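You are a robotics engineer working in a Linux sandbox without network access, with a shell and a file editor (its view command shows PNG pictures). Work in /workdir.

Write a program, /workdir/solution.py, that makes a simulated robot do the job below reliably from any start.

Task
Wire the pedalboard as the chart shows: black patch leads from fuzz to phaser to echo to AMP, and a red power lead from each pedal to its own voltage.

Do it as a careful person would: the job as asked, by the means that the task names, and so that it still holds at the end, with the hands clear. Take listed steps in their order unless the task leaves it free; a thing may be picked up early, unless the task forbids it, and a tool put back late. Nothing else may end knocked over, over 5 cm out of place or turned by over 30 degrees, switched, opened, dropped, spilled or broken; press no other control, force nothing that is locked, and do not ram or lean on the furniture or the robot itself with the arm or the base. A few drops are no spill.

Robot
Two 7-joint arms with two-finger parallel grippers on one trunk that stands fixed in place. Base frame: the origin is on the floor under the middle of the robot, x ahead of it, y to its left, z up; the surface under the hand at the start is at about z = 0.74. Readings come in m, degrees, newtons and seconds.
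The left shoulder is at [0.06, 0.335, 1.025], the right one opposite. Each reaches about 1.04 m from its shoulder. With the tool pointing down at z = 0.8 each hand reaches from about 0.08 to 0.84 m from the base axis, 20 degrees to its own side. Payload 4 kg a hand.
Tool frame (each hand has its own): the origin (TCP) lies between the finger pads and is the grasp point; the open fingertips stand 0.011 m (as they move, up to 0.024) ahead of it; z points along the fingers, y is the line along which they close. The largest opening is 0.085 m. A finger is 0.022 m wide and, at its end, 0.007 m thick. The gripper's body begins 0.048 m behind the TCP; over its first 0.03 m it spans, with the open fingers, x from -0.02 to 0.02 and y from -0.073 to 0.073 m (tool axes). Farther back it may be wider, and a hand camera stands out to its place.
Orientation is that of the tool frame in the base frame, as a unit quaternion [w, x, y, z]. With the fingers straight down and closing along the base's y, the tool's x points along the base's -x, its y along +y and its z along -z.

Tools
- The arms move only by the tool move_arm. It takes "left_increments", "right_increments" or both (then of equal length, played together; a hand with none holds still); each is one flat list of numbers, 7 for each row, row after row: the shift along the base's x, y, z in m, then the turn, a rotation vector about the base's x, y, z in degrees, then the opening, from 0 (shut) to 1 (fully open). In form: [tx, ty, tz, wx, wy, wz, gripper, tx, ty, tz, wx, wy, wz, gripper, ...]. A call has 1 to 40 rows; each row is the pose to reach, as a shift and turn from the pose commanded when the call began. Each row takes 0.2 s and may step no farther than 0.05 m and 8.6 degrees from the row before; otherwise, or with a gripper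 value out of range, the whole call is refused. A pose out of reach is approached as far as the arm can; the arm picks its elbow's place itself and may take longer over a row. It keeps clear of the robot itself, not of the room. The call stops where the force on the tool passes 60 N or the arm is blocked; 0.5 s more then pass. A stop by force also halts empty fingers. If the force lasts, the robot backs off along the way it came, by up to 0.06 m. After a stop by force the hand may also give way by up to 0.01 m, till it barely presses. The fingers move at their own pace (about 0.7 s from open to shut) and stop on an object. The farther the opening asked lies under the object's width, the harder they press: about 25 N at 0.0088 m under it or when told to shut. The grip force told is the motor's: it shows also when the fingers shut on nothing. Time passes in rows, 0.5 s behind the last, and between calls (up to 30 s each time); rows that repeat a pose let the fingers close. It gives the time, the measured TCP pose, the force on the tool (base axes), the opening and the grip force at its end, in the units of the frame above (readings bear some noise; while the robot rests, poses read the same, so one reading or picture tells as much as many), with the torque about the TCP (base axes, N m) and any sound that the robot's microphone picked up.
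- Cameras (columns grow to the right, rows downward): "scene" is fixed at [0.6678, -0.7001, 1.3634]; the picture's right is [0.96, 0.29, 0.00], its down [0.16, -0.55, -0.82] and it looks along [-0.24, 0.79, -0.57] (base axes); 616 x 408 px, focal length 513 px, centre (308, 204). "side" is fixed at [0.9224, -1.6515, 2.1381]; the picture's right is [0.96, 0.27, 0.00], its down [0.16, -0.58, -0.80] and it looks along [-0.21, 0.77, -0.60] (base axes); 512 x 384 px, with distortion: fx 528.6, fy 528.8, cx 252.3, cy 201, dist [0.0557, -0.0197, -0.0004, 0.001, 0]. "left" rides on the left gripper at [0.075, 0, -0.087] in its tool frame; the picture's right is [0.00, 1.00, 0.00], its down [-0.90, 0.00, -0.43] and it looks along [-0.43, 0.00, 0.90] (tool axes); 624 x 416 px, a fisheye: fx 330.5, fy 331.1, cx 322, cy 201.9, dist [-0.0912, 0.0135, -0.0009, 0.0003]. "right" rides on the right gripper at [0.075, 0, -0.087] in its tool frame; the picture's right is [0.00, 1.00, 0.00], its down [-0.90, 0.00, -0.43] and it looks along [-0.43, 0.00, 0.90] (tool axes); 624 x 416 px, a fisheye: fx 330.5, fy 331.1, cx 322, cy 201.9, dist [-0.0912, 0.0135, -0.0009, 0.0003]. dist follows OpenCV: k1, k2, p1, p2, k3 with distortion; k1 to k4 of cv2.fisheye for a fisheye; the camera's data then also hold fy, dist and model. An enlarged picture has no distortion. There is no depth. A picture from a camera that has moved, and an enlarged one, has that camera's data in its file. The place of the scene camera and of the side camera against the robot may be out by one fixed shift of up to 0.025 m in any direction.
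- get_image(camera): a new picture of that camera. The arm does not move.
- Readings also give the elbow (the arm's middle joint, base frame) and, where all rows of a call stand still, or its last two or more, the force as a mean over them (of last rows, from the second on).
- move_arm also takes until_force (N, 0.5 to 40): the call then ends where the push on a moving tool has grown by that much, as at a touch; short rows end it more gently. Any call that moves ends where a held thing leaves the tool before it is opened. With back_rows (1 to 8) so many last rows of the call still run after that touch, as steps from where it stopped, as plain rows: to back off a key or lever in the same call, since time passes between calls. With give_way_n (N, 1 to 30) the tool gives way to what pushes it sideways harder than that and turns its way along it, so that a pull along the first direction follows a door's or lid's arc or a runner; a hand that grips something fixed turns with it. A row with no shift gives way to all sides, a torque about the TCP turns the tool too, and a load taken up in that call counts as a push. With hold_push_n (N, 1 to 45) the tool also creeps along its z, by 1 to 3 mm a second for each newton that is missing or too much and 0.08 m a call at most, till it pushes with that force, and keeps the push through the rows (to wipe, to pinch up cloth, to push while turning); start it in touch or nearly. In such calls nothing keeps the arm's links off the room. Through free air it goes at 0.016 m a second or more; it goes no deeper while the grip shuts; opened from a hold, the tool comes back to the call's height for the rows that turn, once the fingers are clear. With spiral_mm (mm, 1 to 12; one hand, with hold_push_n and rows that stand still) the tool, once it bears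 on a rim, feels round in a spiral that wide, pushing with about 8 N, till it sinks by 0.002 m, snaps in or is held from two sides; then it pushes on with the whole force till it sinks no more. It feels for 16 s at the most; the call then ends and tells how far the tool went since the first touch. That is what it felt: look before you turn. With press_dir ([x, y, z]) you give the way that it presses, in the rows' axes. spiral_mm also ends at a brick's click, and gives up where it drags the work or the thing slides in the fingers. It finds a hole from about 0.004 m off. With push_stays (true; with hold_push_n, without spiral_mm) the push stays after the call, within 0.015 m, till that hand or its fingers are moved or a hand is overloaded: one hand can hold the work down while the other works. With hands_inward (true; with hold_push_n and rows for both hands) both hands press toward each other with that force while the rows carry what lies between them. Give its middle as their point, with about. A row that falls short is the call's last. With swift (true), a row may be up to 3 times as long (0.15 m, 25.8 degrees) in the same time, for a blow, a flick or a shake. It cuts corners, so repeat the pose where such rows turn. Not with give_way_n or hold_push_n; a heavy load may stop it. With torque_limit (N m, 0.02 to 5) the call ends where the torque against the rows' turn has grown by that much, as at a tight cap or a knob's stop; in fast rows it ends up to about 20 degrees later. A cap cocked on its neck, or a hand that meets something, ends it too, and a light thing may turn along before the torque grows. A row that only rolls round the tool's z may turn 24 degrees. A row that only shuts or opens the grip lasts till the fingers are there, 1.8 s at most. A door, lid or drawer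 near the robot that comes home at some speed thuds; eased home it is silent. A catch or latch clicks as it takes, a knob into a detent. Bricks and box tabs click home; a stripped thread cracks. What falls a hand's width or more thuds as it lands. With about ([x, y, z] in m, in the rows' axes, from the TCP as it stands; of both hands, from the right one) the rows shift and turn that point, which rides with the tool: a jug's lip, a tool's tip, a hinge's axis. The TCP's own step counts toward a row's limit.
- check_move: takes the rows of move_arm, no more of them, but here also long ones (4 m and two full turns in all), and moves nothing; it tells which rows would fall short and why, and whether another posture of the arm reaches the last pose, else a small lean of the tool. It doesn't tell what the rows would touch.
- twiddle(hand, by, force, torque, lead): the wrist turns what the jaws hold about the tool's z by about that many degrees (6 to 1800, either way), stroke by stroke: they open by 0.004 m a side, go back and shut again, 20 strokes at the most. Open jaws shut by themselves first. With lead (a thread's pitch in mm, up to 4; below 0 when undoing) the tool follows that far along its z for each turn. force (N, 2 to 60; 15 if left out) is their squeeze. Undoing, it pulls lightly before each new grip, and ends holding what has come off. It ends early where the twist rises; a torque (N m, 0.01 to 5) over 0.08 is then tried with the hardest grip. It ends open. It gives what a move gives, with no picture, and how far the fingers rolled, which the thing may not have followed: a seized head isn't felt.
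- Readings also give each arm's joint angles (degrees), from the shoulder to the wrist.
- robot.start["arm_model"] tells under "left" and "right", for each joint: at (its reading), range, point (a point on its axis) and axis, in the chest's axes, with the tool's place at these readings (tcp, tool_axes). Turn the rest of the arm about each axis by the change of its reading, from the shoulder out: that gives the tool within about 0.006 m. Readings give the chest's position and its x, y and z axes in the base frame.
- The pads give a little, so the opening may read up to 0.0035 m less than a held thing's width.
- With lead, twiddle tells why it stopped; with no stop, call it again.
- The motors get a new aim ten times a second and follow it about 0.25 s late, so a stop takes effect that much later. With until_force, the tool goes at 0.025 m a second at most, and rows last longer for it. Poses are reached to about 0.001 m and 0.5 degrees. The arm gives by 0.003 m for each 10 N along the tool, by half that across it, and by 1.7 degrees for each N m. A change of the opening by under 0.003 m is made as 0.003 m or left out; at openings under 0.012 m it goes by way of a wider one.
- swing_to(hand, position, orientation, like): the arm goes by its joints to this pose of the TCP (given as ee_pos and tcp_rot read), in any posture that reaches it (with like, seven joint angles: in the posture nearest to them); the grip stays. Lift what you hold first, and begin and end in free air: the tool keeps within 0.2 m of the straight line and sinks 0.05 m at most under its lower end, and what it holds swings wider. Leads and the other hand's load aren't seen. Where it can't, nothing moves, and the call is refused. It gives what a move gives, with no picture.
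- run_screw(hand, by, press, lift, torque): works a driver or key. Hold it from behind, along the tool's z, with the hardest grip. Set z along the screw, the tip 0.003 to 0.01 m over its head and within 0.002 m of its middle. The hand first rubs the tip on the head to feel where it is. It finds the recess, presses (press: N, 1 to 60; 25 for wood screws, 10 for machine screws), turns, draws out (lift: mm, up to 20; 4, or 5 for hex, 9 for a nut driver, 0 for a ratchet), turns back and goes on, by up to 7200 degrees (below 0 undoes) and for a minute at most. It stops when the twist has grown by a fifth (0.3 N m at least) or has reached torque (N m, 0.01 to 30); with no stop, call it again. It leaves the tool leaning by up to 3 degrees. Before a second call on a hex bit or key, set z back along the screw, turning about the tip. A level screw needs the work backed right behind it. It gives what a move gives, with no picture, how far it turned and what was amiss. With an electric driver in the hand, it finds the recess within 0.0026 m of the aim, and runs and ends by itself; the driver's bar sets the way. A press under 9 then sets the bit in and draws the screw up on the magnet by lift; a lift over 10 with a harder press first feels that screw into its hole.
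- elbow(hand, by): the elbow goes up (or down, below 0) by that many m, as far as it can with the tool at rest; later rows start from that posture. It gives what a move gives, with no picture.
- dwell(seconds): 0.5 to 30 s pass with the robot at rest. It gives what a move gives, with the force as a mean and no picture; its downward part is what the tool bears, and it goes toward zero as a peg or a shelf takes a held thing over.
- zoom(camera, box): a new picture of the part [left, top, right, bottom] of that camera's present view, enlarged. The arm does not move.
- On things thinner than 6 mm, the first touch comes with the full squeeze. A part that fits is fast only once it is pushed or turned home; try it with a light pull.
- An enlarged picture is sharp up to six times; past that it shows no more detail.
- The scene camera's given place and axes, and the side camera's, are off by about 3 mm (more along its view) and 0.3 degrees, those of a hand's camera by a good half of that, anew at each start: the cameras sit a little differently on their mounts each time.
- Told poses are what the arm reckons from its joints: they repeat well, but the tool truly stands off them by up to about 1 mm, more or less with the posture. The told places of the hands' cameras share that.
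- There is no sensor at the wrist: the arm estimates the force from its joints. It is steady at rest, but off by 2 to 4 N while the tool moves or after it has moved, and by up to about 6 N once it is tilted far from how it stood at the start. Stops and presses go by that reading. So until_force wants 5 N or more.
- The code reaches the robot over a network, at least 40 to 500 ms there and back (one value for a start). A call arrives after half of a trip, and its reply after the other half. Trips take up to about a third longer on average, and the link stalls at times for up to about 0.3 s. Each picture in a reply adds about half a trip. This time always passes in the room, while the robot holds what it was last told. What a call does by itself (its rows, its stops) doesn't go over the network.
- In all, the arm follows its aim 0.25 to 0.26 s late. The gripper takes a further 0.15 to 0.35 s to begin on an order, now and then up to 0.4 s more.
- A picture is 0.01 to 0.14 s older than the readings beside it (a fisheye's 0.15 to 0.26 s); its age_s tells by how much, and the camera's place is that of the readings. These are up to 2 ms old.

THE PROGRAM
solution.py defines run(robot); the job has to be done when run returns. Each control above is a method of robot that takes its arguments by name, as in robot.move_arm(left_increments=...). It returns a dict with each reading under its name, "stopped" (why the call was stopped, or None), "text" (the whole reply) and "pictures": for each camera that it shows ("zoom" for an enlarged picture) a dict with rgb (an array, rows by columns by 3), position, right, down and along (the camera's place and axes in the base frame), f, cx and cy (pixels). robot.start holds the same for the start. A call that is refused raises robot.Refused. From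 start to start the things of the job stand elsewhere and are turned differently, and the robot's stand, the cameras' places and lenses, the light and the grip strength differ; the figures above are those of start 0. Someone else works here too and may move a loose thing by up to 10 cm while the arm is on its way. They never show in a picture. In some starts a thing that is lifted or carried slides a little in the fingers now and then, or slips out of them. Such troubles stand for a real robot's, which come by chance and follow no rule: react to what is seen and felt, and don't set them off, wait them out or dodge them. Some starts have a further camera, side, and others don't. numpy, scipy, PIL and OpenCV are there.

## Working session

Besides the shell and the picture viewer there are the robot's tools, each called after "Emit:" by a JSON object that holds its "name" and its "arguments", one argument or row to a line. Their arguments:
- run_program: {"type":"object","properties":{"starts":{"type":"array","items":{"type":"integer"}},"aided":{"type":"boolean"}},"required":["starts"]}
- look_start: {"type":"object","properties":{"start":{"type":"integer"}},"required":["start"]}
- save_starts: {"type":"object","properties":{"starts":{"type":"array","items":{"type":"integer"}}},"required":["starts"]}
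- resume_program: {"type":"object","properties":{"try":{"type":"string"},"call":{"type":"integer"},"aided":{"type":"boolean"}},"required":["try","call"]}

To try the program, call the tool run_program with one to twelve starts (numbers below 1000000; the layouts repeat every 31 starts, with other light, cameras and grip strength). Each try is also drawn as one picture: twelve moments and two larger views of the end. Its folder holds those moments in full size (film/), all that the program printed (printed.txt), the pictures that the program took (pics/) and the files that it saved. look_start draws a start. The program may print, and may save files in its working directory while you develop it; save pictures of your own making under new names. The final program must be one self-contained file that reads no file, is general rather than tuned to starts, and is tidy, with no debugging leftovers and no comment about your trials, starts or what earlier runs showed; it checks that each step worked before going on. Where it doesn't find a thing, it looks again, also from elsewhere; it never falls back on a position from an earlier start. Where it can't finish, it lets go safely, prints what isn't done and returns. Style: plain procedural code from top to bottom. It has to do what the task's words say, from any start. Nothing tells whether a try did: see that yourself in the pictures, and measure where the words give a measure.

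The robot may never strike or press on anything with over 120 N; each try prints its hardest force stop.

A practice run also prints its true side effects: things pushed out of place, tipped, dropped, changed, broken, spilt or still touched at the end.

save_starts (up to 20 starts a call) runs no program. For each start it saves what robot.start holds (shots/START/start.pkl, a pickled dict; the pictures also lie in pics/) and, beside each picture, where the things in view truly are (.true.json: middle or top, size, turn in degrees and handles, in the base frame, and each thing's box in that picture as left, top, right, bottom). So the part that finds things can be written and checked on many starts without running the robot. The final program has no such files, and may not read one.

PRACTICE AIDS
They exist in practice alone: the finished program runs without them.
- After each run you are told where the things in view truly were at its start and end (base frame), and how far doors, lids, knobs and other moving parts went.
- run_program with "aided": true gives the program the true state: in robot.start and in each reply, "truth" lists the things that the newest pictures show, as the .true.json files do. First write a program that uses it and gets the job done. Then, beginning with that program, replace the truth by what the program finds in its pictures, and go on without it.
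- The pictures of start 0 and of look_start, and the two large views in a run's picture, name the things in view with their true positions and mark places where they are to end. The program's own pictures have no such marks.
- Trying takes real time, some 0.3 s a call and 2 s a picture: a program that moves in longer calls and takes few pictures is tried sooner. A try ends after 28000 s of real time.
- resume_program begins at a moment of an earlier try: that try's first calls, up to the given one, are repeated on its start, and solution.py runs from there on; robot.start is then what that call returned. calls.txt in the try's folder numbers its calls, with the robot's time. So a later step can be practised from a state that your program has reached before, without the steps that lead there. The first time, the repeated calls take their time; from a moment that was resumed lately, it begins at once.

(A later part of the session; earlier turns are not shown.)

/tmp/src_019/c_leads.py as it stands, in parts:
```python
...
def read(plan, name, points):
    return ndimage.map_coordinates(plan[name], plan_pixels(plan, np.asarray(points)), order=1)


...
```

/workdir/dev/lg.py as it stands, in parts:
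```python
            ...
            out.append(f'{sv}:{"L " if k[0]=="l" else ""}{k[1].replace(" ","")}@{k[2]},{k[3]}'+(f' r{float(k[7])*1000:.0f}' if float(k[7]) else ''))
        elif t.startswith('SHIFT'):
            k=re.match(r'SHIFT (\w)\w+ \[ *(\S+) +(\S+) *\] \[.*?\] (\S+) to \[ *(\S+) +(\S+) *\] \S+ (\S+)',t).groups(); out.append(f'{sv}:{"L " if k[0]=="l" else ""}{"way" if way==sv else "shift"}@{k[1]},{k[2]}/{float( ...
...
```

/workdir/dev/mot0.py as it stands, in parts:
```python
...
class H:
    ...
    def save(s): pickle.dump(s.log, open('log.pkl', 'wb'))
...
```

View /tmp/a.png

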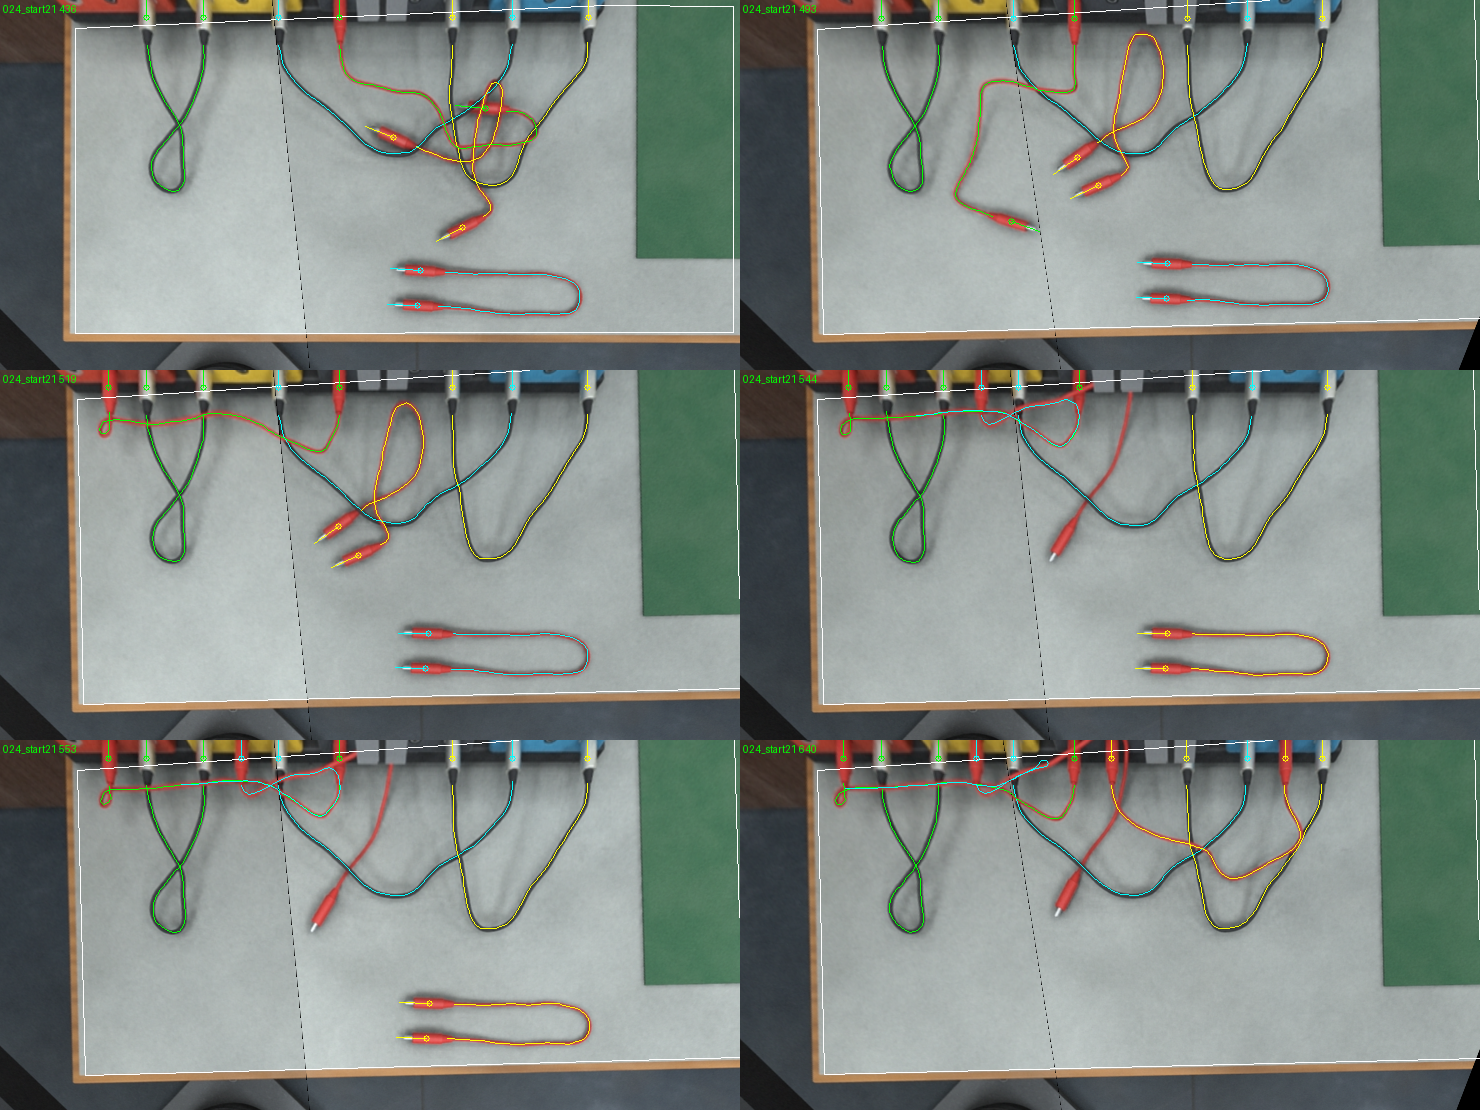

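```bash
cd /workdir/dev; python3 sv.py raw 024_start5 11 25 34 48 61 75 89 102 >/dev/null; cp /tmp/a.png /tmp/b.png; python3 sv.py raw 024_start5 116 130 212 274 329 357 437 498 > /dev/null
```

```text
(no output)
```

View /tmp/b.png

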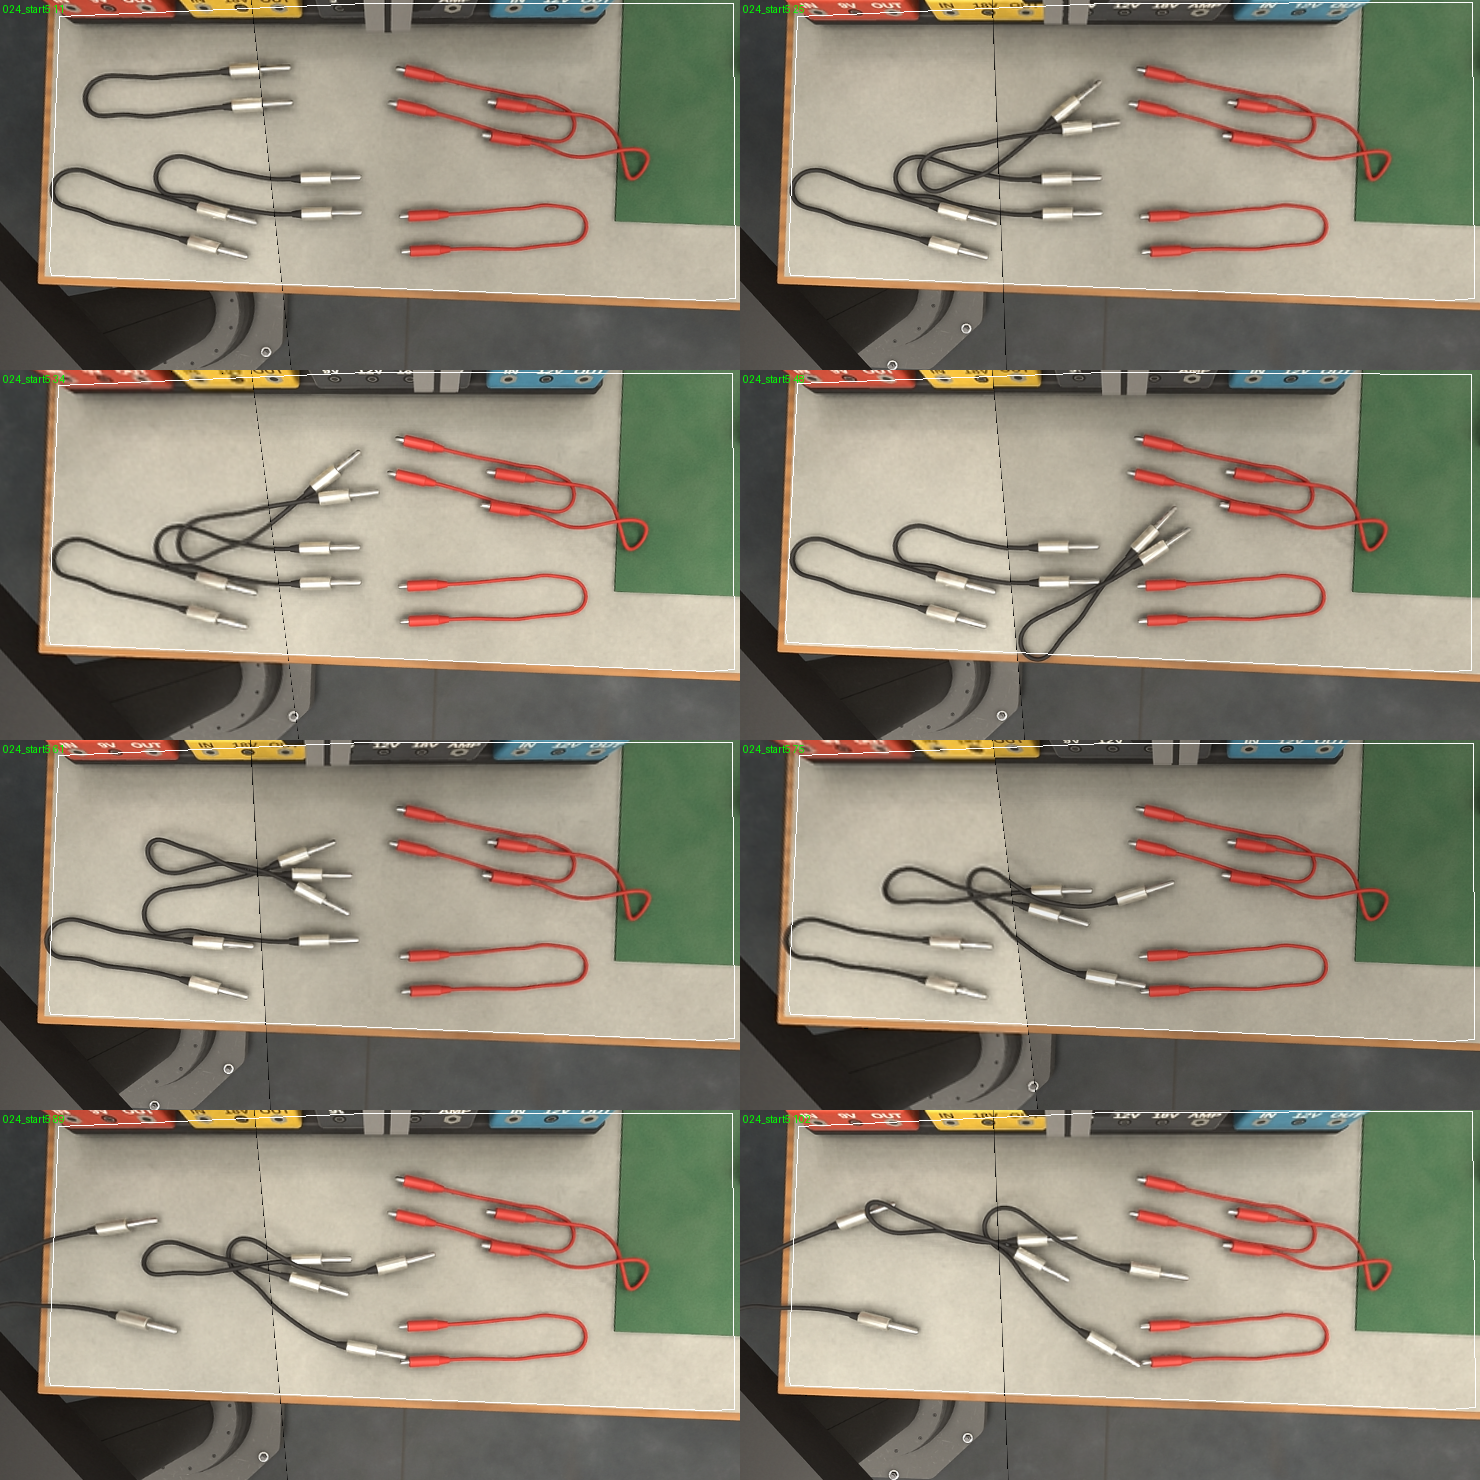

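View /tmp/a.png

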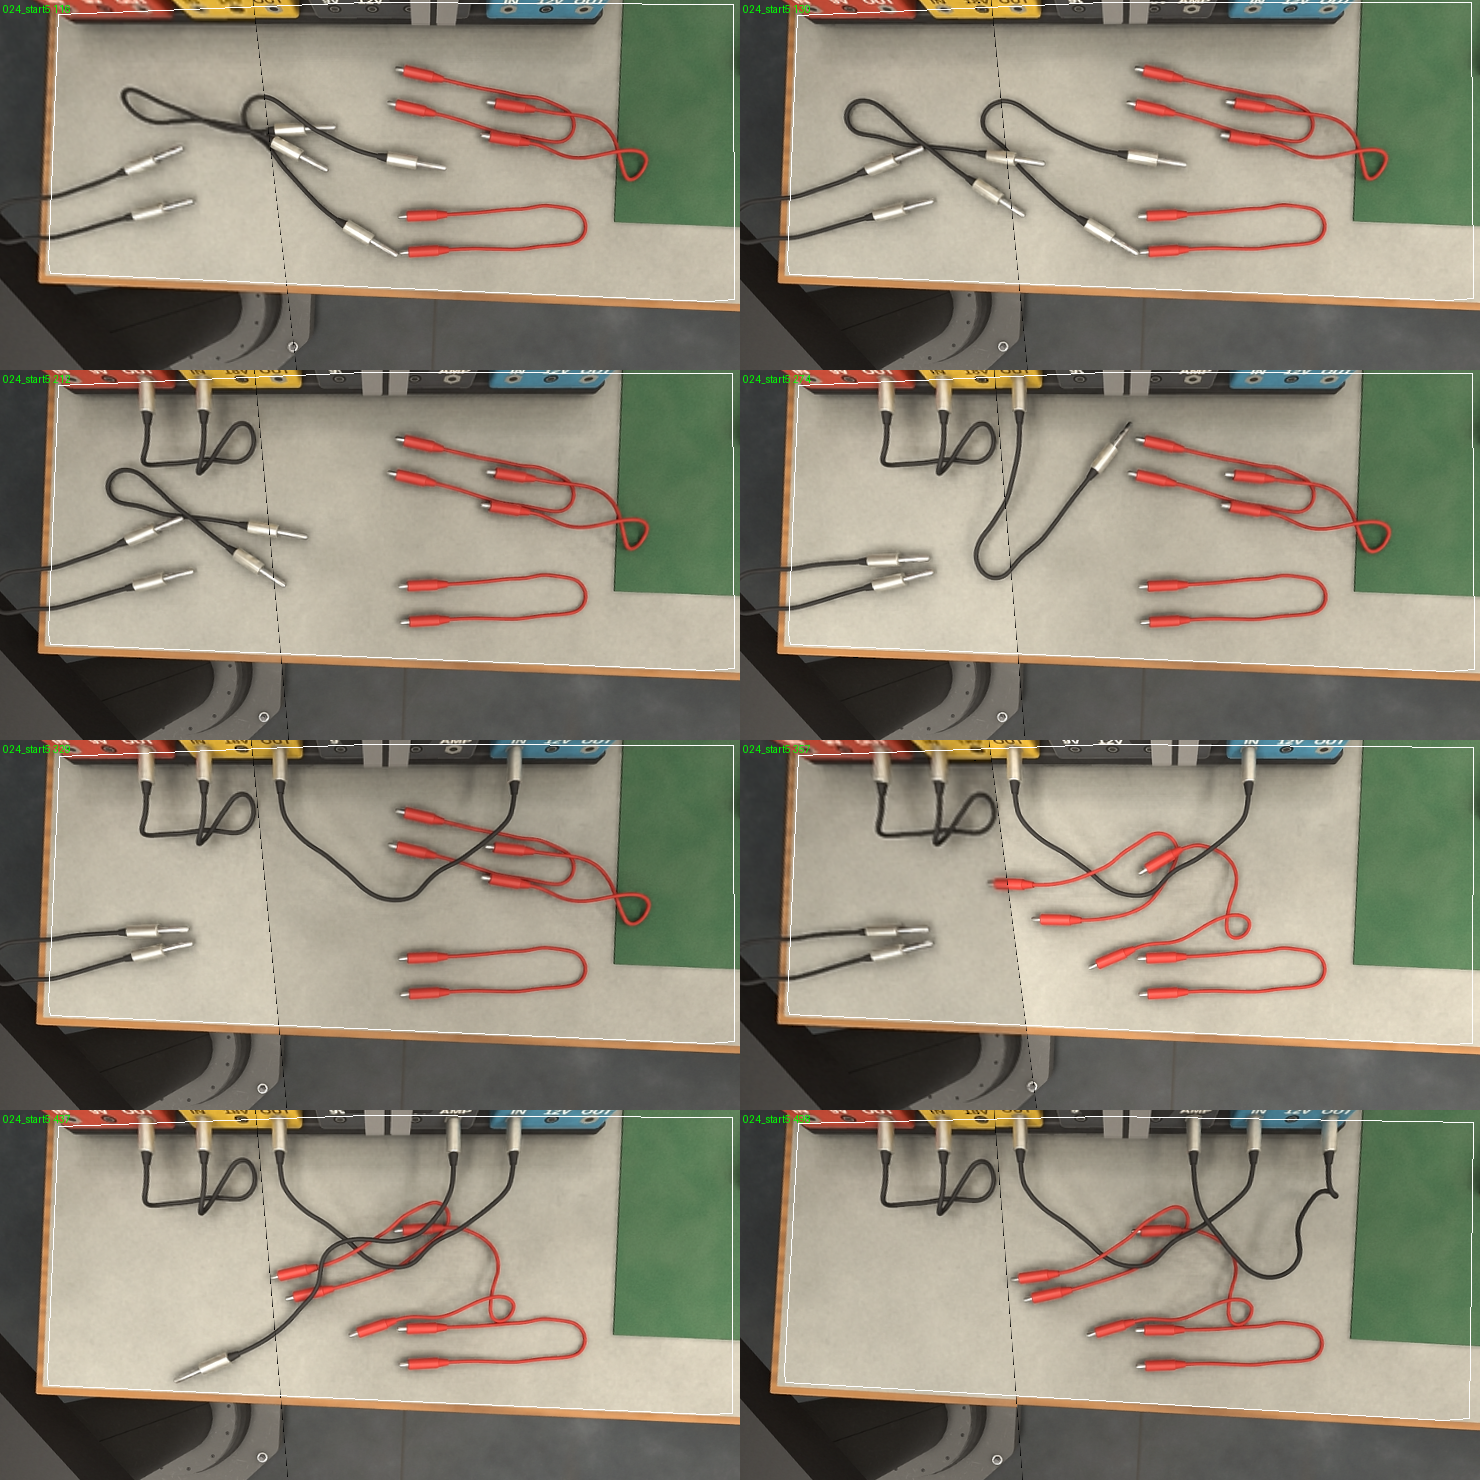

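```bash
cd /workdir/dev; python3 lg.py '019*' | cut -c1-1500
```

```text
Traceback (most recent call last):
  File "/workdir/dev/lg.py", line 15, in <module>
    k=re.match(r'SHIFT (\w)\w+ \[ *(\S+) +(\S+) *\] \[.*?\] (\S+) to \[ *(\S+) +(\S+) *\] \S+ (\S+)',t).groups(); out.append(f'{sv}:{"L " if k[0]=="l" else ""}{"way" if way==sv else "shift"}@{k[1]},{k[2]}/{float(k[3])*1000:.0f}>{k[4]},{k[5]}'+(f'(c{float(k[6]):.0f})' if float(k[6])>10 else ''))
      ^^^^^^^^^^^^^^^^^^^^^^^^^^^^^^^^^^^^^^^^^^^^^^^^^^^^^^^^^^^^^^^^^^^^^^^^^^^^^^^^^^^^^^^^^^^^^^^^^^^^^^^^
AttributeError: 'NoneType' object has no attribute 'groups'
```

```bash
cd /workdir/dev; sed -i 's|to \\\[ \*(\\S+) +(\\S+) \*\\\] \\S+ (\\S+)|to \\[ *(\\S+) +(\\S+) *\\] .*?(\\S+)$|' lg.py; grep -m1 SHIFT ../runs/019_start1/log.txt; python3 lg.py '019*' | cut -c1-1400
```

```text
[82] SHIFT right [111  99] [45.  0.  0.] 0.08 2.0Traceback (most recent call last):
  File "/workdir/dev/lg.py", line 15, in <module>
    k=re.match(r'SHIFT (\w)\w+ \[ *(\S+) +(\S+) *\] \[.*?\] (\S+) to \[ *(\S+) +(\S+) *\] .*?(\S+)$',t).groups(); out.append(f'{sv}:{"L " if k[0]=="l" else ""}{"way" if way==sv else "shift"}@{k[1]},{k[2]}/{float(k[3])*1000:.0f}>{k[4]},{k[5]}'+(f'(c{float(k[6]):.0f})' if float(k[6])>10 else ''))
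      ^^^^^^^^^^^^^^^^^^^^^^^^^^^^^^^^^^^^^^^^^^^^^^^^^^^^^^^^^^^^^^^^^^^^^^^^^^^^^^^^^^^^^^^^^^^^^^^^^^^^^^^^
AttributeError: 'NoneType' object has no attribute 'groups'
```

```bash
cd /workdir/dev; python3 - <<'E'
s=open('lg.py').read()
import re
i=s.index("        elif t.startswith('SHIFT'):")
s=s[:i]+"        elif t.startswith('SHIFT') and ' to ' not in t: out.append(sv+':shift@'+','.join(t.split('[')[1].split(']')[0].split()))\n"+s[i:]
open('lg.py','w').write(s)
E
python3 lg.py '019*' | cut -c1-1300
```

```text
019_start0  | 11:FUZZOUT@214,166 | 41:PHASERIN@190,192 | 86:shift@218,86 | 99:PHASEROUT@179,133 | 131:shift@213,100 | 144:ECHOIN@267,145 | 173:shift@38,208 | 186:AMP@174,168 UNSURE[226] | 229:shift@290,262 | 243:ECHOOUT@189,198 | 275:SUPPLY9V@314,168 | 297:FUZZ9V@281,37 r11 | 320:SUPPLY18V@347,198 | 343:PHASER18V@329,245 | 367:shift@397,102 | 380:ECHO12V@361,161 | 403:shift@410,86 | 416:SUPPLY12V@384,137 

019_start1  | 11:FUZZOUT@155,108 | 41:PHASERIN@147,148 PULL[67] FAILED[79] | 82:shift@111,99 go!88 | 95:shift@100,59 go!98 | 103:shift@102,115 go!109 | 116:shift@102,130 go!122 | 129:shift@96,142 go!138 | 142:shift@95,156 go!151 | 155:shift@119,113 | 168:PHASEROUT@104,222 | 199:ECHOIN@266,112 | 229:AMP@175,74 r20 | 260:ECHOOUT@228,45 r22 | 290:SUPPLY9V@246,177 | 313:FUZZ9V@215,223 | 337:shift@277,256 | 350:PHASER18V@219,195 UNSURE[376] | 379:shift@222,110 high | 388:N | 391:shift@241,121 | 404:SUPPLY18V@260,162 | 428:NNNNNNNN | 452:shift@116,146 | 465:PHASERIN@159,165 | 510:NNNNNNNN 

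019_start10  | 11:FUZZOUT@184,98 | 43:PHASERIN@171,138 | 71:L PHASEROUT@198,180 | 111:shift@235,229 | 130:ECHOIN@260,125 | 160:ECHOOUT@161,67 r24 | 192:shift@367,152 | 206:NNNN | 218:shift@460,138 go!222 high | 227:NN | 233:SUPPLY9V@300,99 | 256:L FUZZ9V@238,177 chk! | 256:FUZZ9V@238,177 | 287:SUPPLY18V@311,187 | 309:L PHASER18V@309,230 chk! | 309:L PHASER18V@309,230 chk! | 309:L PHASER18V@309,230 chk! | 309:L PHASER18V@309,230 chk! | 309:L PHASER18V@309,230 chk! | 309:L PHASER18V@309,230 chk! | 309:L PHASER18V@309,230 chk! | 309:L PHASER18V@309,230 chk! | 309:shift@313,227 | 337:shift@419,91 high | 346:shift@406,88 empty | 357:shift@422,88 high | 366:shift@423,87 high | 375:shift@421,87 | 388:shift@393,99 empty | 399:shift@391,100 empty | 410:N | 413:shift@377,70 go!419 | 426:N | 429:shift@393,74 go!435 | 442:shift@396,74 go!448 go!449 | 455:N | 458:shift@493,53 go!462 high | 467:N | 470:shift@483,97 go!474 high | 479:shift@476,87 go!485 | 492:shift@487,164 go!496 high | 501:shift@496,111 go!505 high | 510:shift@479,85 go!514 high | 519:shift@485,97 go!523 high | 528:shift@495,113 go!532 high | 537:shift@484,161 go!541 high | 546:N | 549:shift@451,96 empty | 560:NN | 566:shift@451,96 empty | 577:shift@431,103 go!581 high | 586:shift@448,117 high | 595:shift@415,99 high | 604:shi

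019_start14  | 11:FUZZOUT@157,144 | 42:PHASERIN@160,179 go!92 PULL[93] BOOT2[123] | 140:PHASEROUT@184,59 | 169:ECHOIN@268,97 | 198:AMP@172,217 UNSURE[227] | 230:shift@285,278 | 244:ECHOOUT@185,206 | 276:SUPPLY9V@266,149 | 297:FUZZ9V@228,205 | 320:SUPPLY18V@385,222 | 344:L PHASER18V@360,266 | 374:shift@365,118 | 387:SUPPLY12V@351,169 | 410:shift@284,154 | 423:shift@344,123 | 436:ECHO12V@402,135 go!455 go!456 

019_start21  | 11:PHASERIN@208,60 | 39:FUZZOUT@204,99 | 68:PHASEROUT@210,159 | 97:ECHOIN@274,193 | 127:AMP@217,238 | 155:shift@288,290 | 168:ECHOOUT@234,279 | 202:SUPPLY9V@321,239 | 225:FUZZ9V@293,284 | 250:shift@498,122 | 263:SUPPLY18V@329,80 | 286:N | 289:shift@394,82 high | 298:shift@399,86 high | 307:shift@400,87 high | 316:shift@402,89 | 329:NN | 335:shift@464,168 | 348:SUPPLY12V@435,59 UNSURE[371] | 374:shift@276,187 | 387:ECHO12V@248,218 r35 | 410:NNNNNNNN 

019_start4  | 11:FUZZOUT@175,148 | 39:PHASERIN@173,181 | 71:PHASEROUT@142,221 | 102:ECHOIN@190,277 chk! | 102:ECHOIN@190,277 chk! | 102:ECHOIN@190,277 chk! | 102:shift@169,240 | 124:ECHOIN@230,128 | 156:shift@234,64 go!162 go!165 search[172] | 175:AMP@188,103 r39 | 206:shift@227,79 search[222] | 225:ECHOOUT@147,119 r22 | 260:SUPPLY9V@416,211 | 283:FUZZ9V@342,278 | 308:SUPPLY18V@331,97 r33 | 331:N search[337] | 340:NNNNNNN | 361:ECHO12V@315,198 UNSURE[385] | 388:shift@419,121 | 401:SUPPLY12V@416,182 | 424:shift@384,132 search[440] | 443:NN | 449:shift@299,147 go!455 | 463:shift@339,84 | 476:N | 479:PHASER18V@425,139 

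019_start5  | 11:FUZZOUT@214,148 | 40:PHASERIN@188,167 | 70:PHASEROUT@110,187 UNSURE[101] | 104:shift@196,247 | 118:shift@267,201 | 131:ECHOIN@307,124 go!181 PULL[182] STUCK[186] | 189:AMP@147,76 r10 go!194 high FAILED[196] | 199:AMP@148,75 r10 high FAILED[206] | 209:shift@176,74 | 222:AMP@160,138 | 252:ECHOOUT@198,65 r54 go!259 FAILED[264] | 267:ECHOOUT@235,105 high FAILED[274] | 277:shift@321,151 | 290:ECHOOUT@221,178 | 320:SUPPLY9V@324,179 | 344:FUZZ9V@291,247 | 368:SUPPLY18V@310,78 high FAILED[375] | 378:SUPPLY18V@311,77 high FAILED[385] | 388:shift@483,124 | 401:shift@323,81 | 414:SUPPLY18V@302,170 | 437:NNNNNNNNN | 464:shift@457,170 | 477:ECHO12V@388,190 | 500:NNNNNNNNNNNNNNNNNNNNNNNN 

019_start7  | 11:FUZZOUT@89,132 | 42:PHASERIN@141,170 go!70 | 88:PHASEROUT@129,215 UNSURE[120] | 123:shift@186,265 | 137:ECHOIN@67,199 go!180 PULL[181] FAILED[193] | 196:shift@52,65 empty | 207:N | 210:shift@62,80 go!217 | 225:NN | 231:AMP@190,79 high FAILED[238] | 241:AMP@190,79 high FAILED[248] | 251:shift@221,85 | 264:shift@30,117 | 277:AMP@216,82 | 318:shift@327,115 high | 327:ECHOOUT@366,201 | 362:SUPPLY9V@223,144 | 386:FUZZ9V@177,172 | 409:SUPPLY18V@329,149 | 431:PHASER18V@257,184 | 453:shift@443,111 | 466:shift@405,169 | 479:SUPPLY12V@354,150 | 502:ECHO12V@405,77 | 525:N | 528:shift@371,65 empty | 541:NN | 547:shift@368,64 high | 558:NNN 
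```

```bash
cd /workdir; grep -h "go failed" runs/024_start{1,5,21}/log.txt | cut -c1-420; grep -h "go failed" runs/024_start10/log.txt | cut -c1-420 | head -14
```

```text
[222] go failed right (array([0.4519, 0.0868, 0.7793]), array([50.7953,  0.    ,  0.    ])) [0.4516 0.0874 0.8079] [23.3, 59.6, -50.3, 75.7, -132.9, -66.0, -27.7] ["stopped in row 4 (right hand): the force on the tool changed by as much as was asked; the commanded pose now lies on the row's line, as far along as the tool got"]
[239] go failed right (array([0.4734, 0.1073, 0.7834]), array([50.8,  0. , 15. ])) [0.4738 0.1068 0.8166] [16.7, 65.8, -56.4, 65.4, -142.3, -68.8, -13.1] ["stopped in row 4 (right hand): the force on the tool changed by as much as was asked; the commanded pose now lies on the row's line, as far along as the tool got"]
[247] go failed right (array([0.4414, 0.0726, 0.7793]), array([47.9194,  0.    ,  0.    ])) [0.4434 0.074  0.7903] [22.0, 58.8, -48.6, 81.2, -132.4, -60.7, -32.3] ["stopped in row 6 (right hand): the force on the tool changed by as much as was asked; the commanded pose now lies on the row's line, as far along as the tool got"]
[550] go failed right (array([ 0.7412, -0.1347,  0.9   ]), array([49.6913, 15.4435, -0.5683])) [ 0.7387 -0.1339  0.8941] [-6.4, 64.8, -60.7, 50.1, -131.7, -71.8, 15.0] []
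[551] go failed right (array([ 0.5242, -0.0985,  1.0906]), array([49.91  , -1.9027,  0.    ])) [ 0.5271 -0.1     1.0978] [1.8, 41.5, -63.3, 54.7, -142.3, -102.4, 0.5] []
[19] go failed right (array([ 0.5118, -0.0883,  0.7701]), array([-36.,   0.,   0.])) [ 0.5119 -0.0883  0.7758] [11.9, 49.3, -27.2, 91.7, -151.1, -45.8, -87.3] ["stopped in row 3 (right hand): the force on the tool changed by as much as was asked; the commanded pose now lies on the row's line, as far along as the tool got"]
[42] go failed right (array([ 0.5666, -0.1722,  0.7653]), array([-1.6,  0. ,  0. ])) [ 0.566  -0.1713  0.7725] [-2.4, 53.8, -35.3, 87.2, -143.2, -51.2, -47.0] ["stopped in row 3 (right hand): the force on the tool changed by as much as was asked; the commanded pose now lies on the row's line, as far along as the tool got"]
[632] go failed right (array([ 0.53  , -0.0672,  0.84  ]), array([44.0497,  0.043 ,  0.1062])) [ 0.5288 -0.0713  0.8353] [0.9, 56.2, -55.9, 82.7, -131.8, -67.4, -20.0] []
[697] go failed right (array([ 0.5166, -0.0403,  0.7653]), array([82.301, 15.   ,  0.   ])) [ 0.5207 -0.0389  0.7746] [-5.3, 59.5, -54.0, 95.8, -126.6, -40.7, 14.7] ["stopped in row 6 (right hand): the force on the tool changed by as much as was asked; the commanded pose now lies on the row's line, as far along as the tool got"]
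[844] go failed right (array([ 0.4854, -0.2631,  0.7796]), array([98.4357, 30.    ,  0.    ])) [ 0.4871 -0.1401  0.7902] [-14.3, 43.3, -29.9, 122.3, -76.4, 6.7, -45.9] ["stopped in row 6 (right hand): the force on the tool changed by as much as was asked; the commanded pose now lies on the row's line, as far along as the tool got"]
[849] go failed right (array([ 0.5012, -0.0877,  1.083 ]), array([48.1329, -8.3753,  0.    ])) [ 0.4992 -0.0941  1.0883] [44.9, 34.7, 32.6, 54.6, -13.1, 102.7, -150.0] []
[855] go failed right (array([0.4295, 0.0198, 0.7653]), array([61.7, 15. ,  0. ])) [0.4338 0.024  0.776 ] [46.8, 40.6, 9.4, 109.1, -36.2, 18.9, -125.3] ["stopped in row 6 (right hand): the force on the tool changed by as much as was asked; the commanded pose now lies on the row's line, as far along as the tool got"]
[460] go failed right (array([ 0.5292, -0.0655,  0.7796]), array([12.1322, 30.    ,  0.    ])) [ 0.6271 -0.0847  0.7908] [-11.2, 55.6, -41.5, 96.5, -137.9, -16.4, 9.6] ["stopped in row 11 (right hand): the force on the tool changed by as much as was asked; the commanded pose now lies on the row's line, as far along as the tool got"]
[463] go failed right (array([ 0.6314, -0.0819,  0.84  ]), array([56.2502, 31.8187, -0.8362])) [ 0.6285 -0.0842  0.8351] [-14.3, 53.1, -47.7, 94.9, -139.0, -23.2, 10.4] []
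[24] go failed left (array([ 0.3642, -0.2954,  0.84  ]), array([-91.4584,   0.4041,   0.0862])) [ 0.3611 -0.2951  0.8346] [52.1, 75.1, -64.9, 32.2, -119.2, -90.0, 10.6] []
[64] go failed right (array([ 0.2161, -0.093 ,  0.7653]), array([-38.9693,   0.    ,   0.    ])) [ 0.2161 -0.0925  0.7681] [38.0, 34.2, -24.9, 135.9, -131.6, -18.7, -144.9] ["stopped in row 3 (right hand): the force on the tool changed by as much as was asked; the commanded pose now lies on the row's line, as far along as the tool got"]
[75] go failed right (array([ 0.2967, -0.1618,  0.7633]), array([-57.2,   0. ,   0. ])) [ 0.2974 -0.162   0.7643] [15.9, 35.5, -26.0, 134.8, -129.4, -19.4, -143.8] ["stopped in row 5 (right hand): the force on the tool changed by as much as was asked; the commanded pose now lies on the row's line, as far along as the tool got"]
[402] go failed right (array([ 0.2109, -0.17  ,  0.7653]), array([ 34.4468, -15.    ,   0.    ])) [ 0.2114 -0.1699  0.7671] [13.2, 42.6, -42.2, 133.6, -137.2, -35.5, -55.9] ["stopped in row 6 (right hand): the force on the tool changed by as much as was asked; the commanded pose now lies on the row's line, as far along as the tool got"]
[439] go failed left (array([ 0.3673, -0.1542,  0.7793]), array([28.2024, 15.    ,  0.    ])) [ 0.2237 -0.1796  0.8617] [59.7, 50.7, -40.3, 77.4, -135.1, -75.0, -139.1] ["stopped in row 8 (left hand): the force on the tool changed by as much as was asked; the commanded pose now lies on the row's line, as far along as the tool got"]
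[471] go failed right (array([ 0.4033, -0.2279,  0.782 ]), array([0.8, 0. , 9. ])) [ 0.4035 -0.2277  0.8171] [-22.9, 36.1, -44.6, 122.3, -148.4, -31.7, -41.9] ["stopped in row 3 (right hand): the force on the tool changed by as much as was asked; the commanded pose now lies on the row's line, as far along as the tool got"]
[482] go failed right (array([ 0.3266, -0.4519,  0.7773]), array([68.0621,  0.    ,  0.    ])) [ 0.3761 -0.2328  0.7642] [-4.8, 38.6, -30.0, 127.4, -133.4, -25.5, -71.8] ["stopped in row 1 (right hand): the force on the tool changed by as much as was asked; the commanded pose now lies on the row's line, as far along as the tool got"]
[609] go failed right (array([ 0.4001, -0.4606,  0.7805]), array([1.6, 0. , 0. ])) [ 0.4003 -0.4608  0.8104] [-54.9, 39.8, -48.5, 119.3, -134.3, -41.6, -21.6] ["stopped in row 3 (right hand): the force on the tool changed by as much as was asked; the commanded pose now lies on the row's line, as far along as the tool got"]
[617] go failed right (array([ 0.3731, -0.4663,  0.7793]), array([8.1, 0. , 0. ])) [ 0.3725 -0.4666  0.8051] [-58.2, 38.7, -48.6, 123.9, -131.7, -38.6, -16.5] ["stopped in row 4 (right hand): the force on the tool changed by as much as was asked; the commanded pose now lies on the row's line, as far along as the tool got"]
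[717] go failed right (array([ 0.2986, -0.5856,  0.7773]), array([45.8965,  0.    ,  0.    ])) [ 0.3358 -0.4893  0.7657] [-63.9, 43.9, -47.0, 130.1, -115.4, -33.5, 5.8] ["stopped in row 2 (right hand): the force on the tool changed by as much as was asked; the commanded pose now lies on the row's line, as far along as the tool got"]
[720] go failed right (array([ 0.3388, -0.4871,  0.84  ]), array([39.1505,  0.9719, -0.3456])) [ 0.3327 -0.4899  0.8381] [-73.3, 36.2, -60.6, 126.1, -132.9, -44.8, 20.1] []
[756] go failed right (array([ 0.3599, -0.4719,  0.7633]), array([23.4969,  0.    ,  0.    ])) [ 0.3613 -0.472   0.7696] [-58.0, 43.7, -46.4, 126.9, -119.9, -35.3, -10.4] ["stopped in row 6 (right hand): the force on the tool changed by as much as was asked; the commanded pose now lies on the row's line, as far along as the tool got"]
[853] go failed left (array([ 0.3766, -0.26  ,  0.7959]), array([-169.0874,    0.    ,    0.    ])) [ 0.2145 -0.2159  0.862 ] [44.0, 69.2, -80.6, 73.6, -112.3, -87.7, 56.9] ["stopped in row 8 (left hand): the force on the tool changed by as much as was asked; the commanded pose now lies on the row's line, as far along as the tool got"]
[891] go failed left (array([ 0.3757, -0.1882,  0.7945]), array([-149.3038,    0.    ,    0.    ])) [ 0.234  -0.2146  0.8444] [42.4, 71.5, -80.9, 73.2, -110.4, -87.5, 63.7] ["stopped in row 6 (left hand): the force on the tool changed by as much as was asked; the commanded pose now lies on the row's line, as far along as the tool got"]
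```

```bash
cd /workdir/dev; python3 sv.py raw 024_start10 11 31 44 57 70 84 198 261 >/dev/null; cp /tmp/a.png /tmp/b.png; python3 sv.py raw 024_start10 303 316 382 398 453 504 569 646 > /dev/null; python3 -c "
from PIL import Image
for f in 'ab':
    im=Image.open(f'/tmp/{f}.png'); im.resize((im.width*3//4,im.height*3//4),Image.LANCZOS).save(f'/tmp/{f}.png')"
```

```text
(no output)
```

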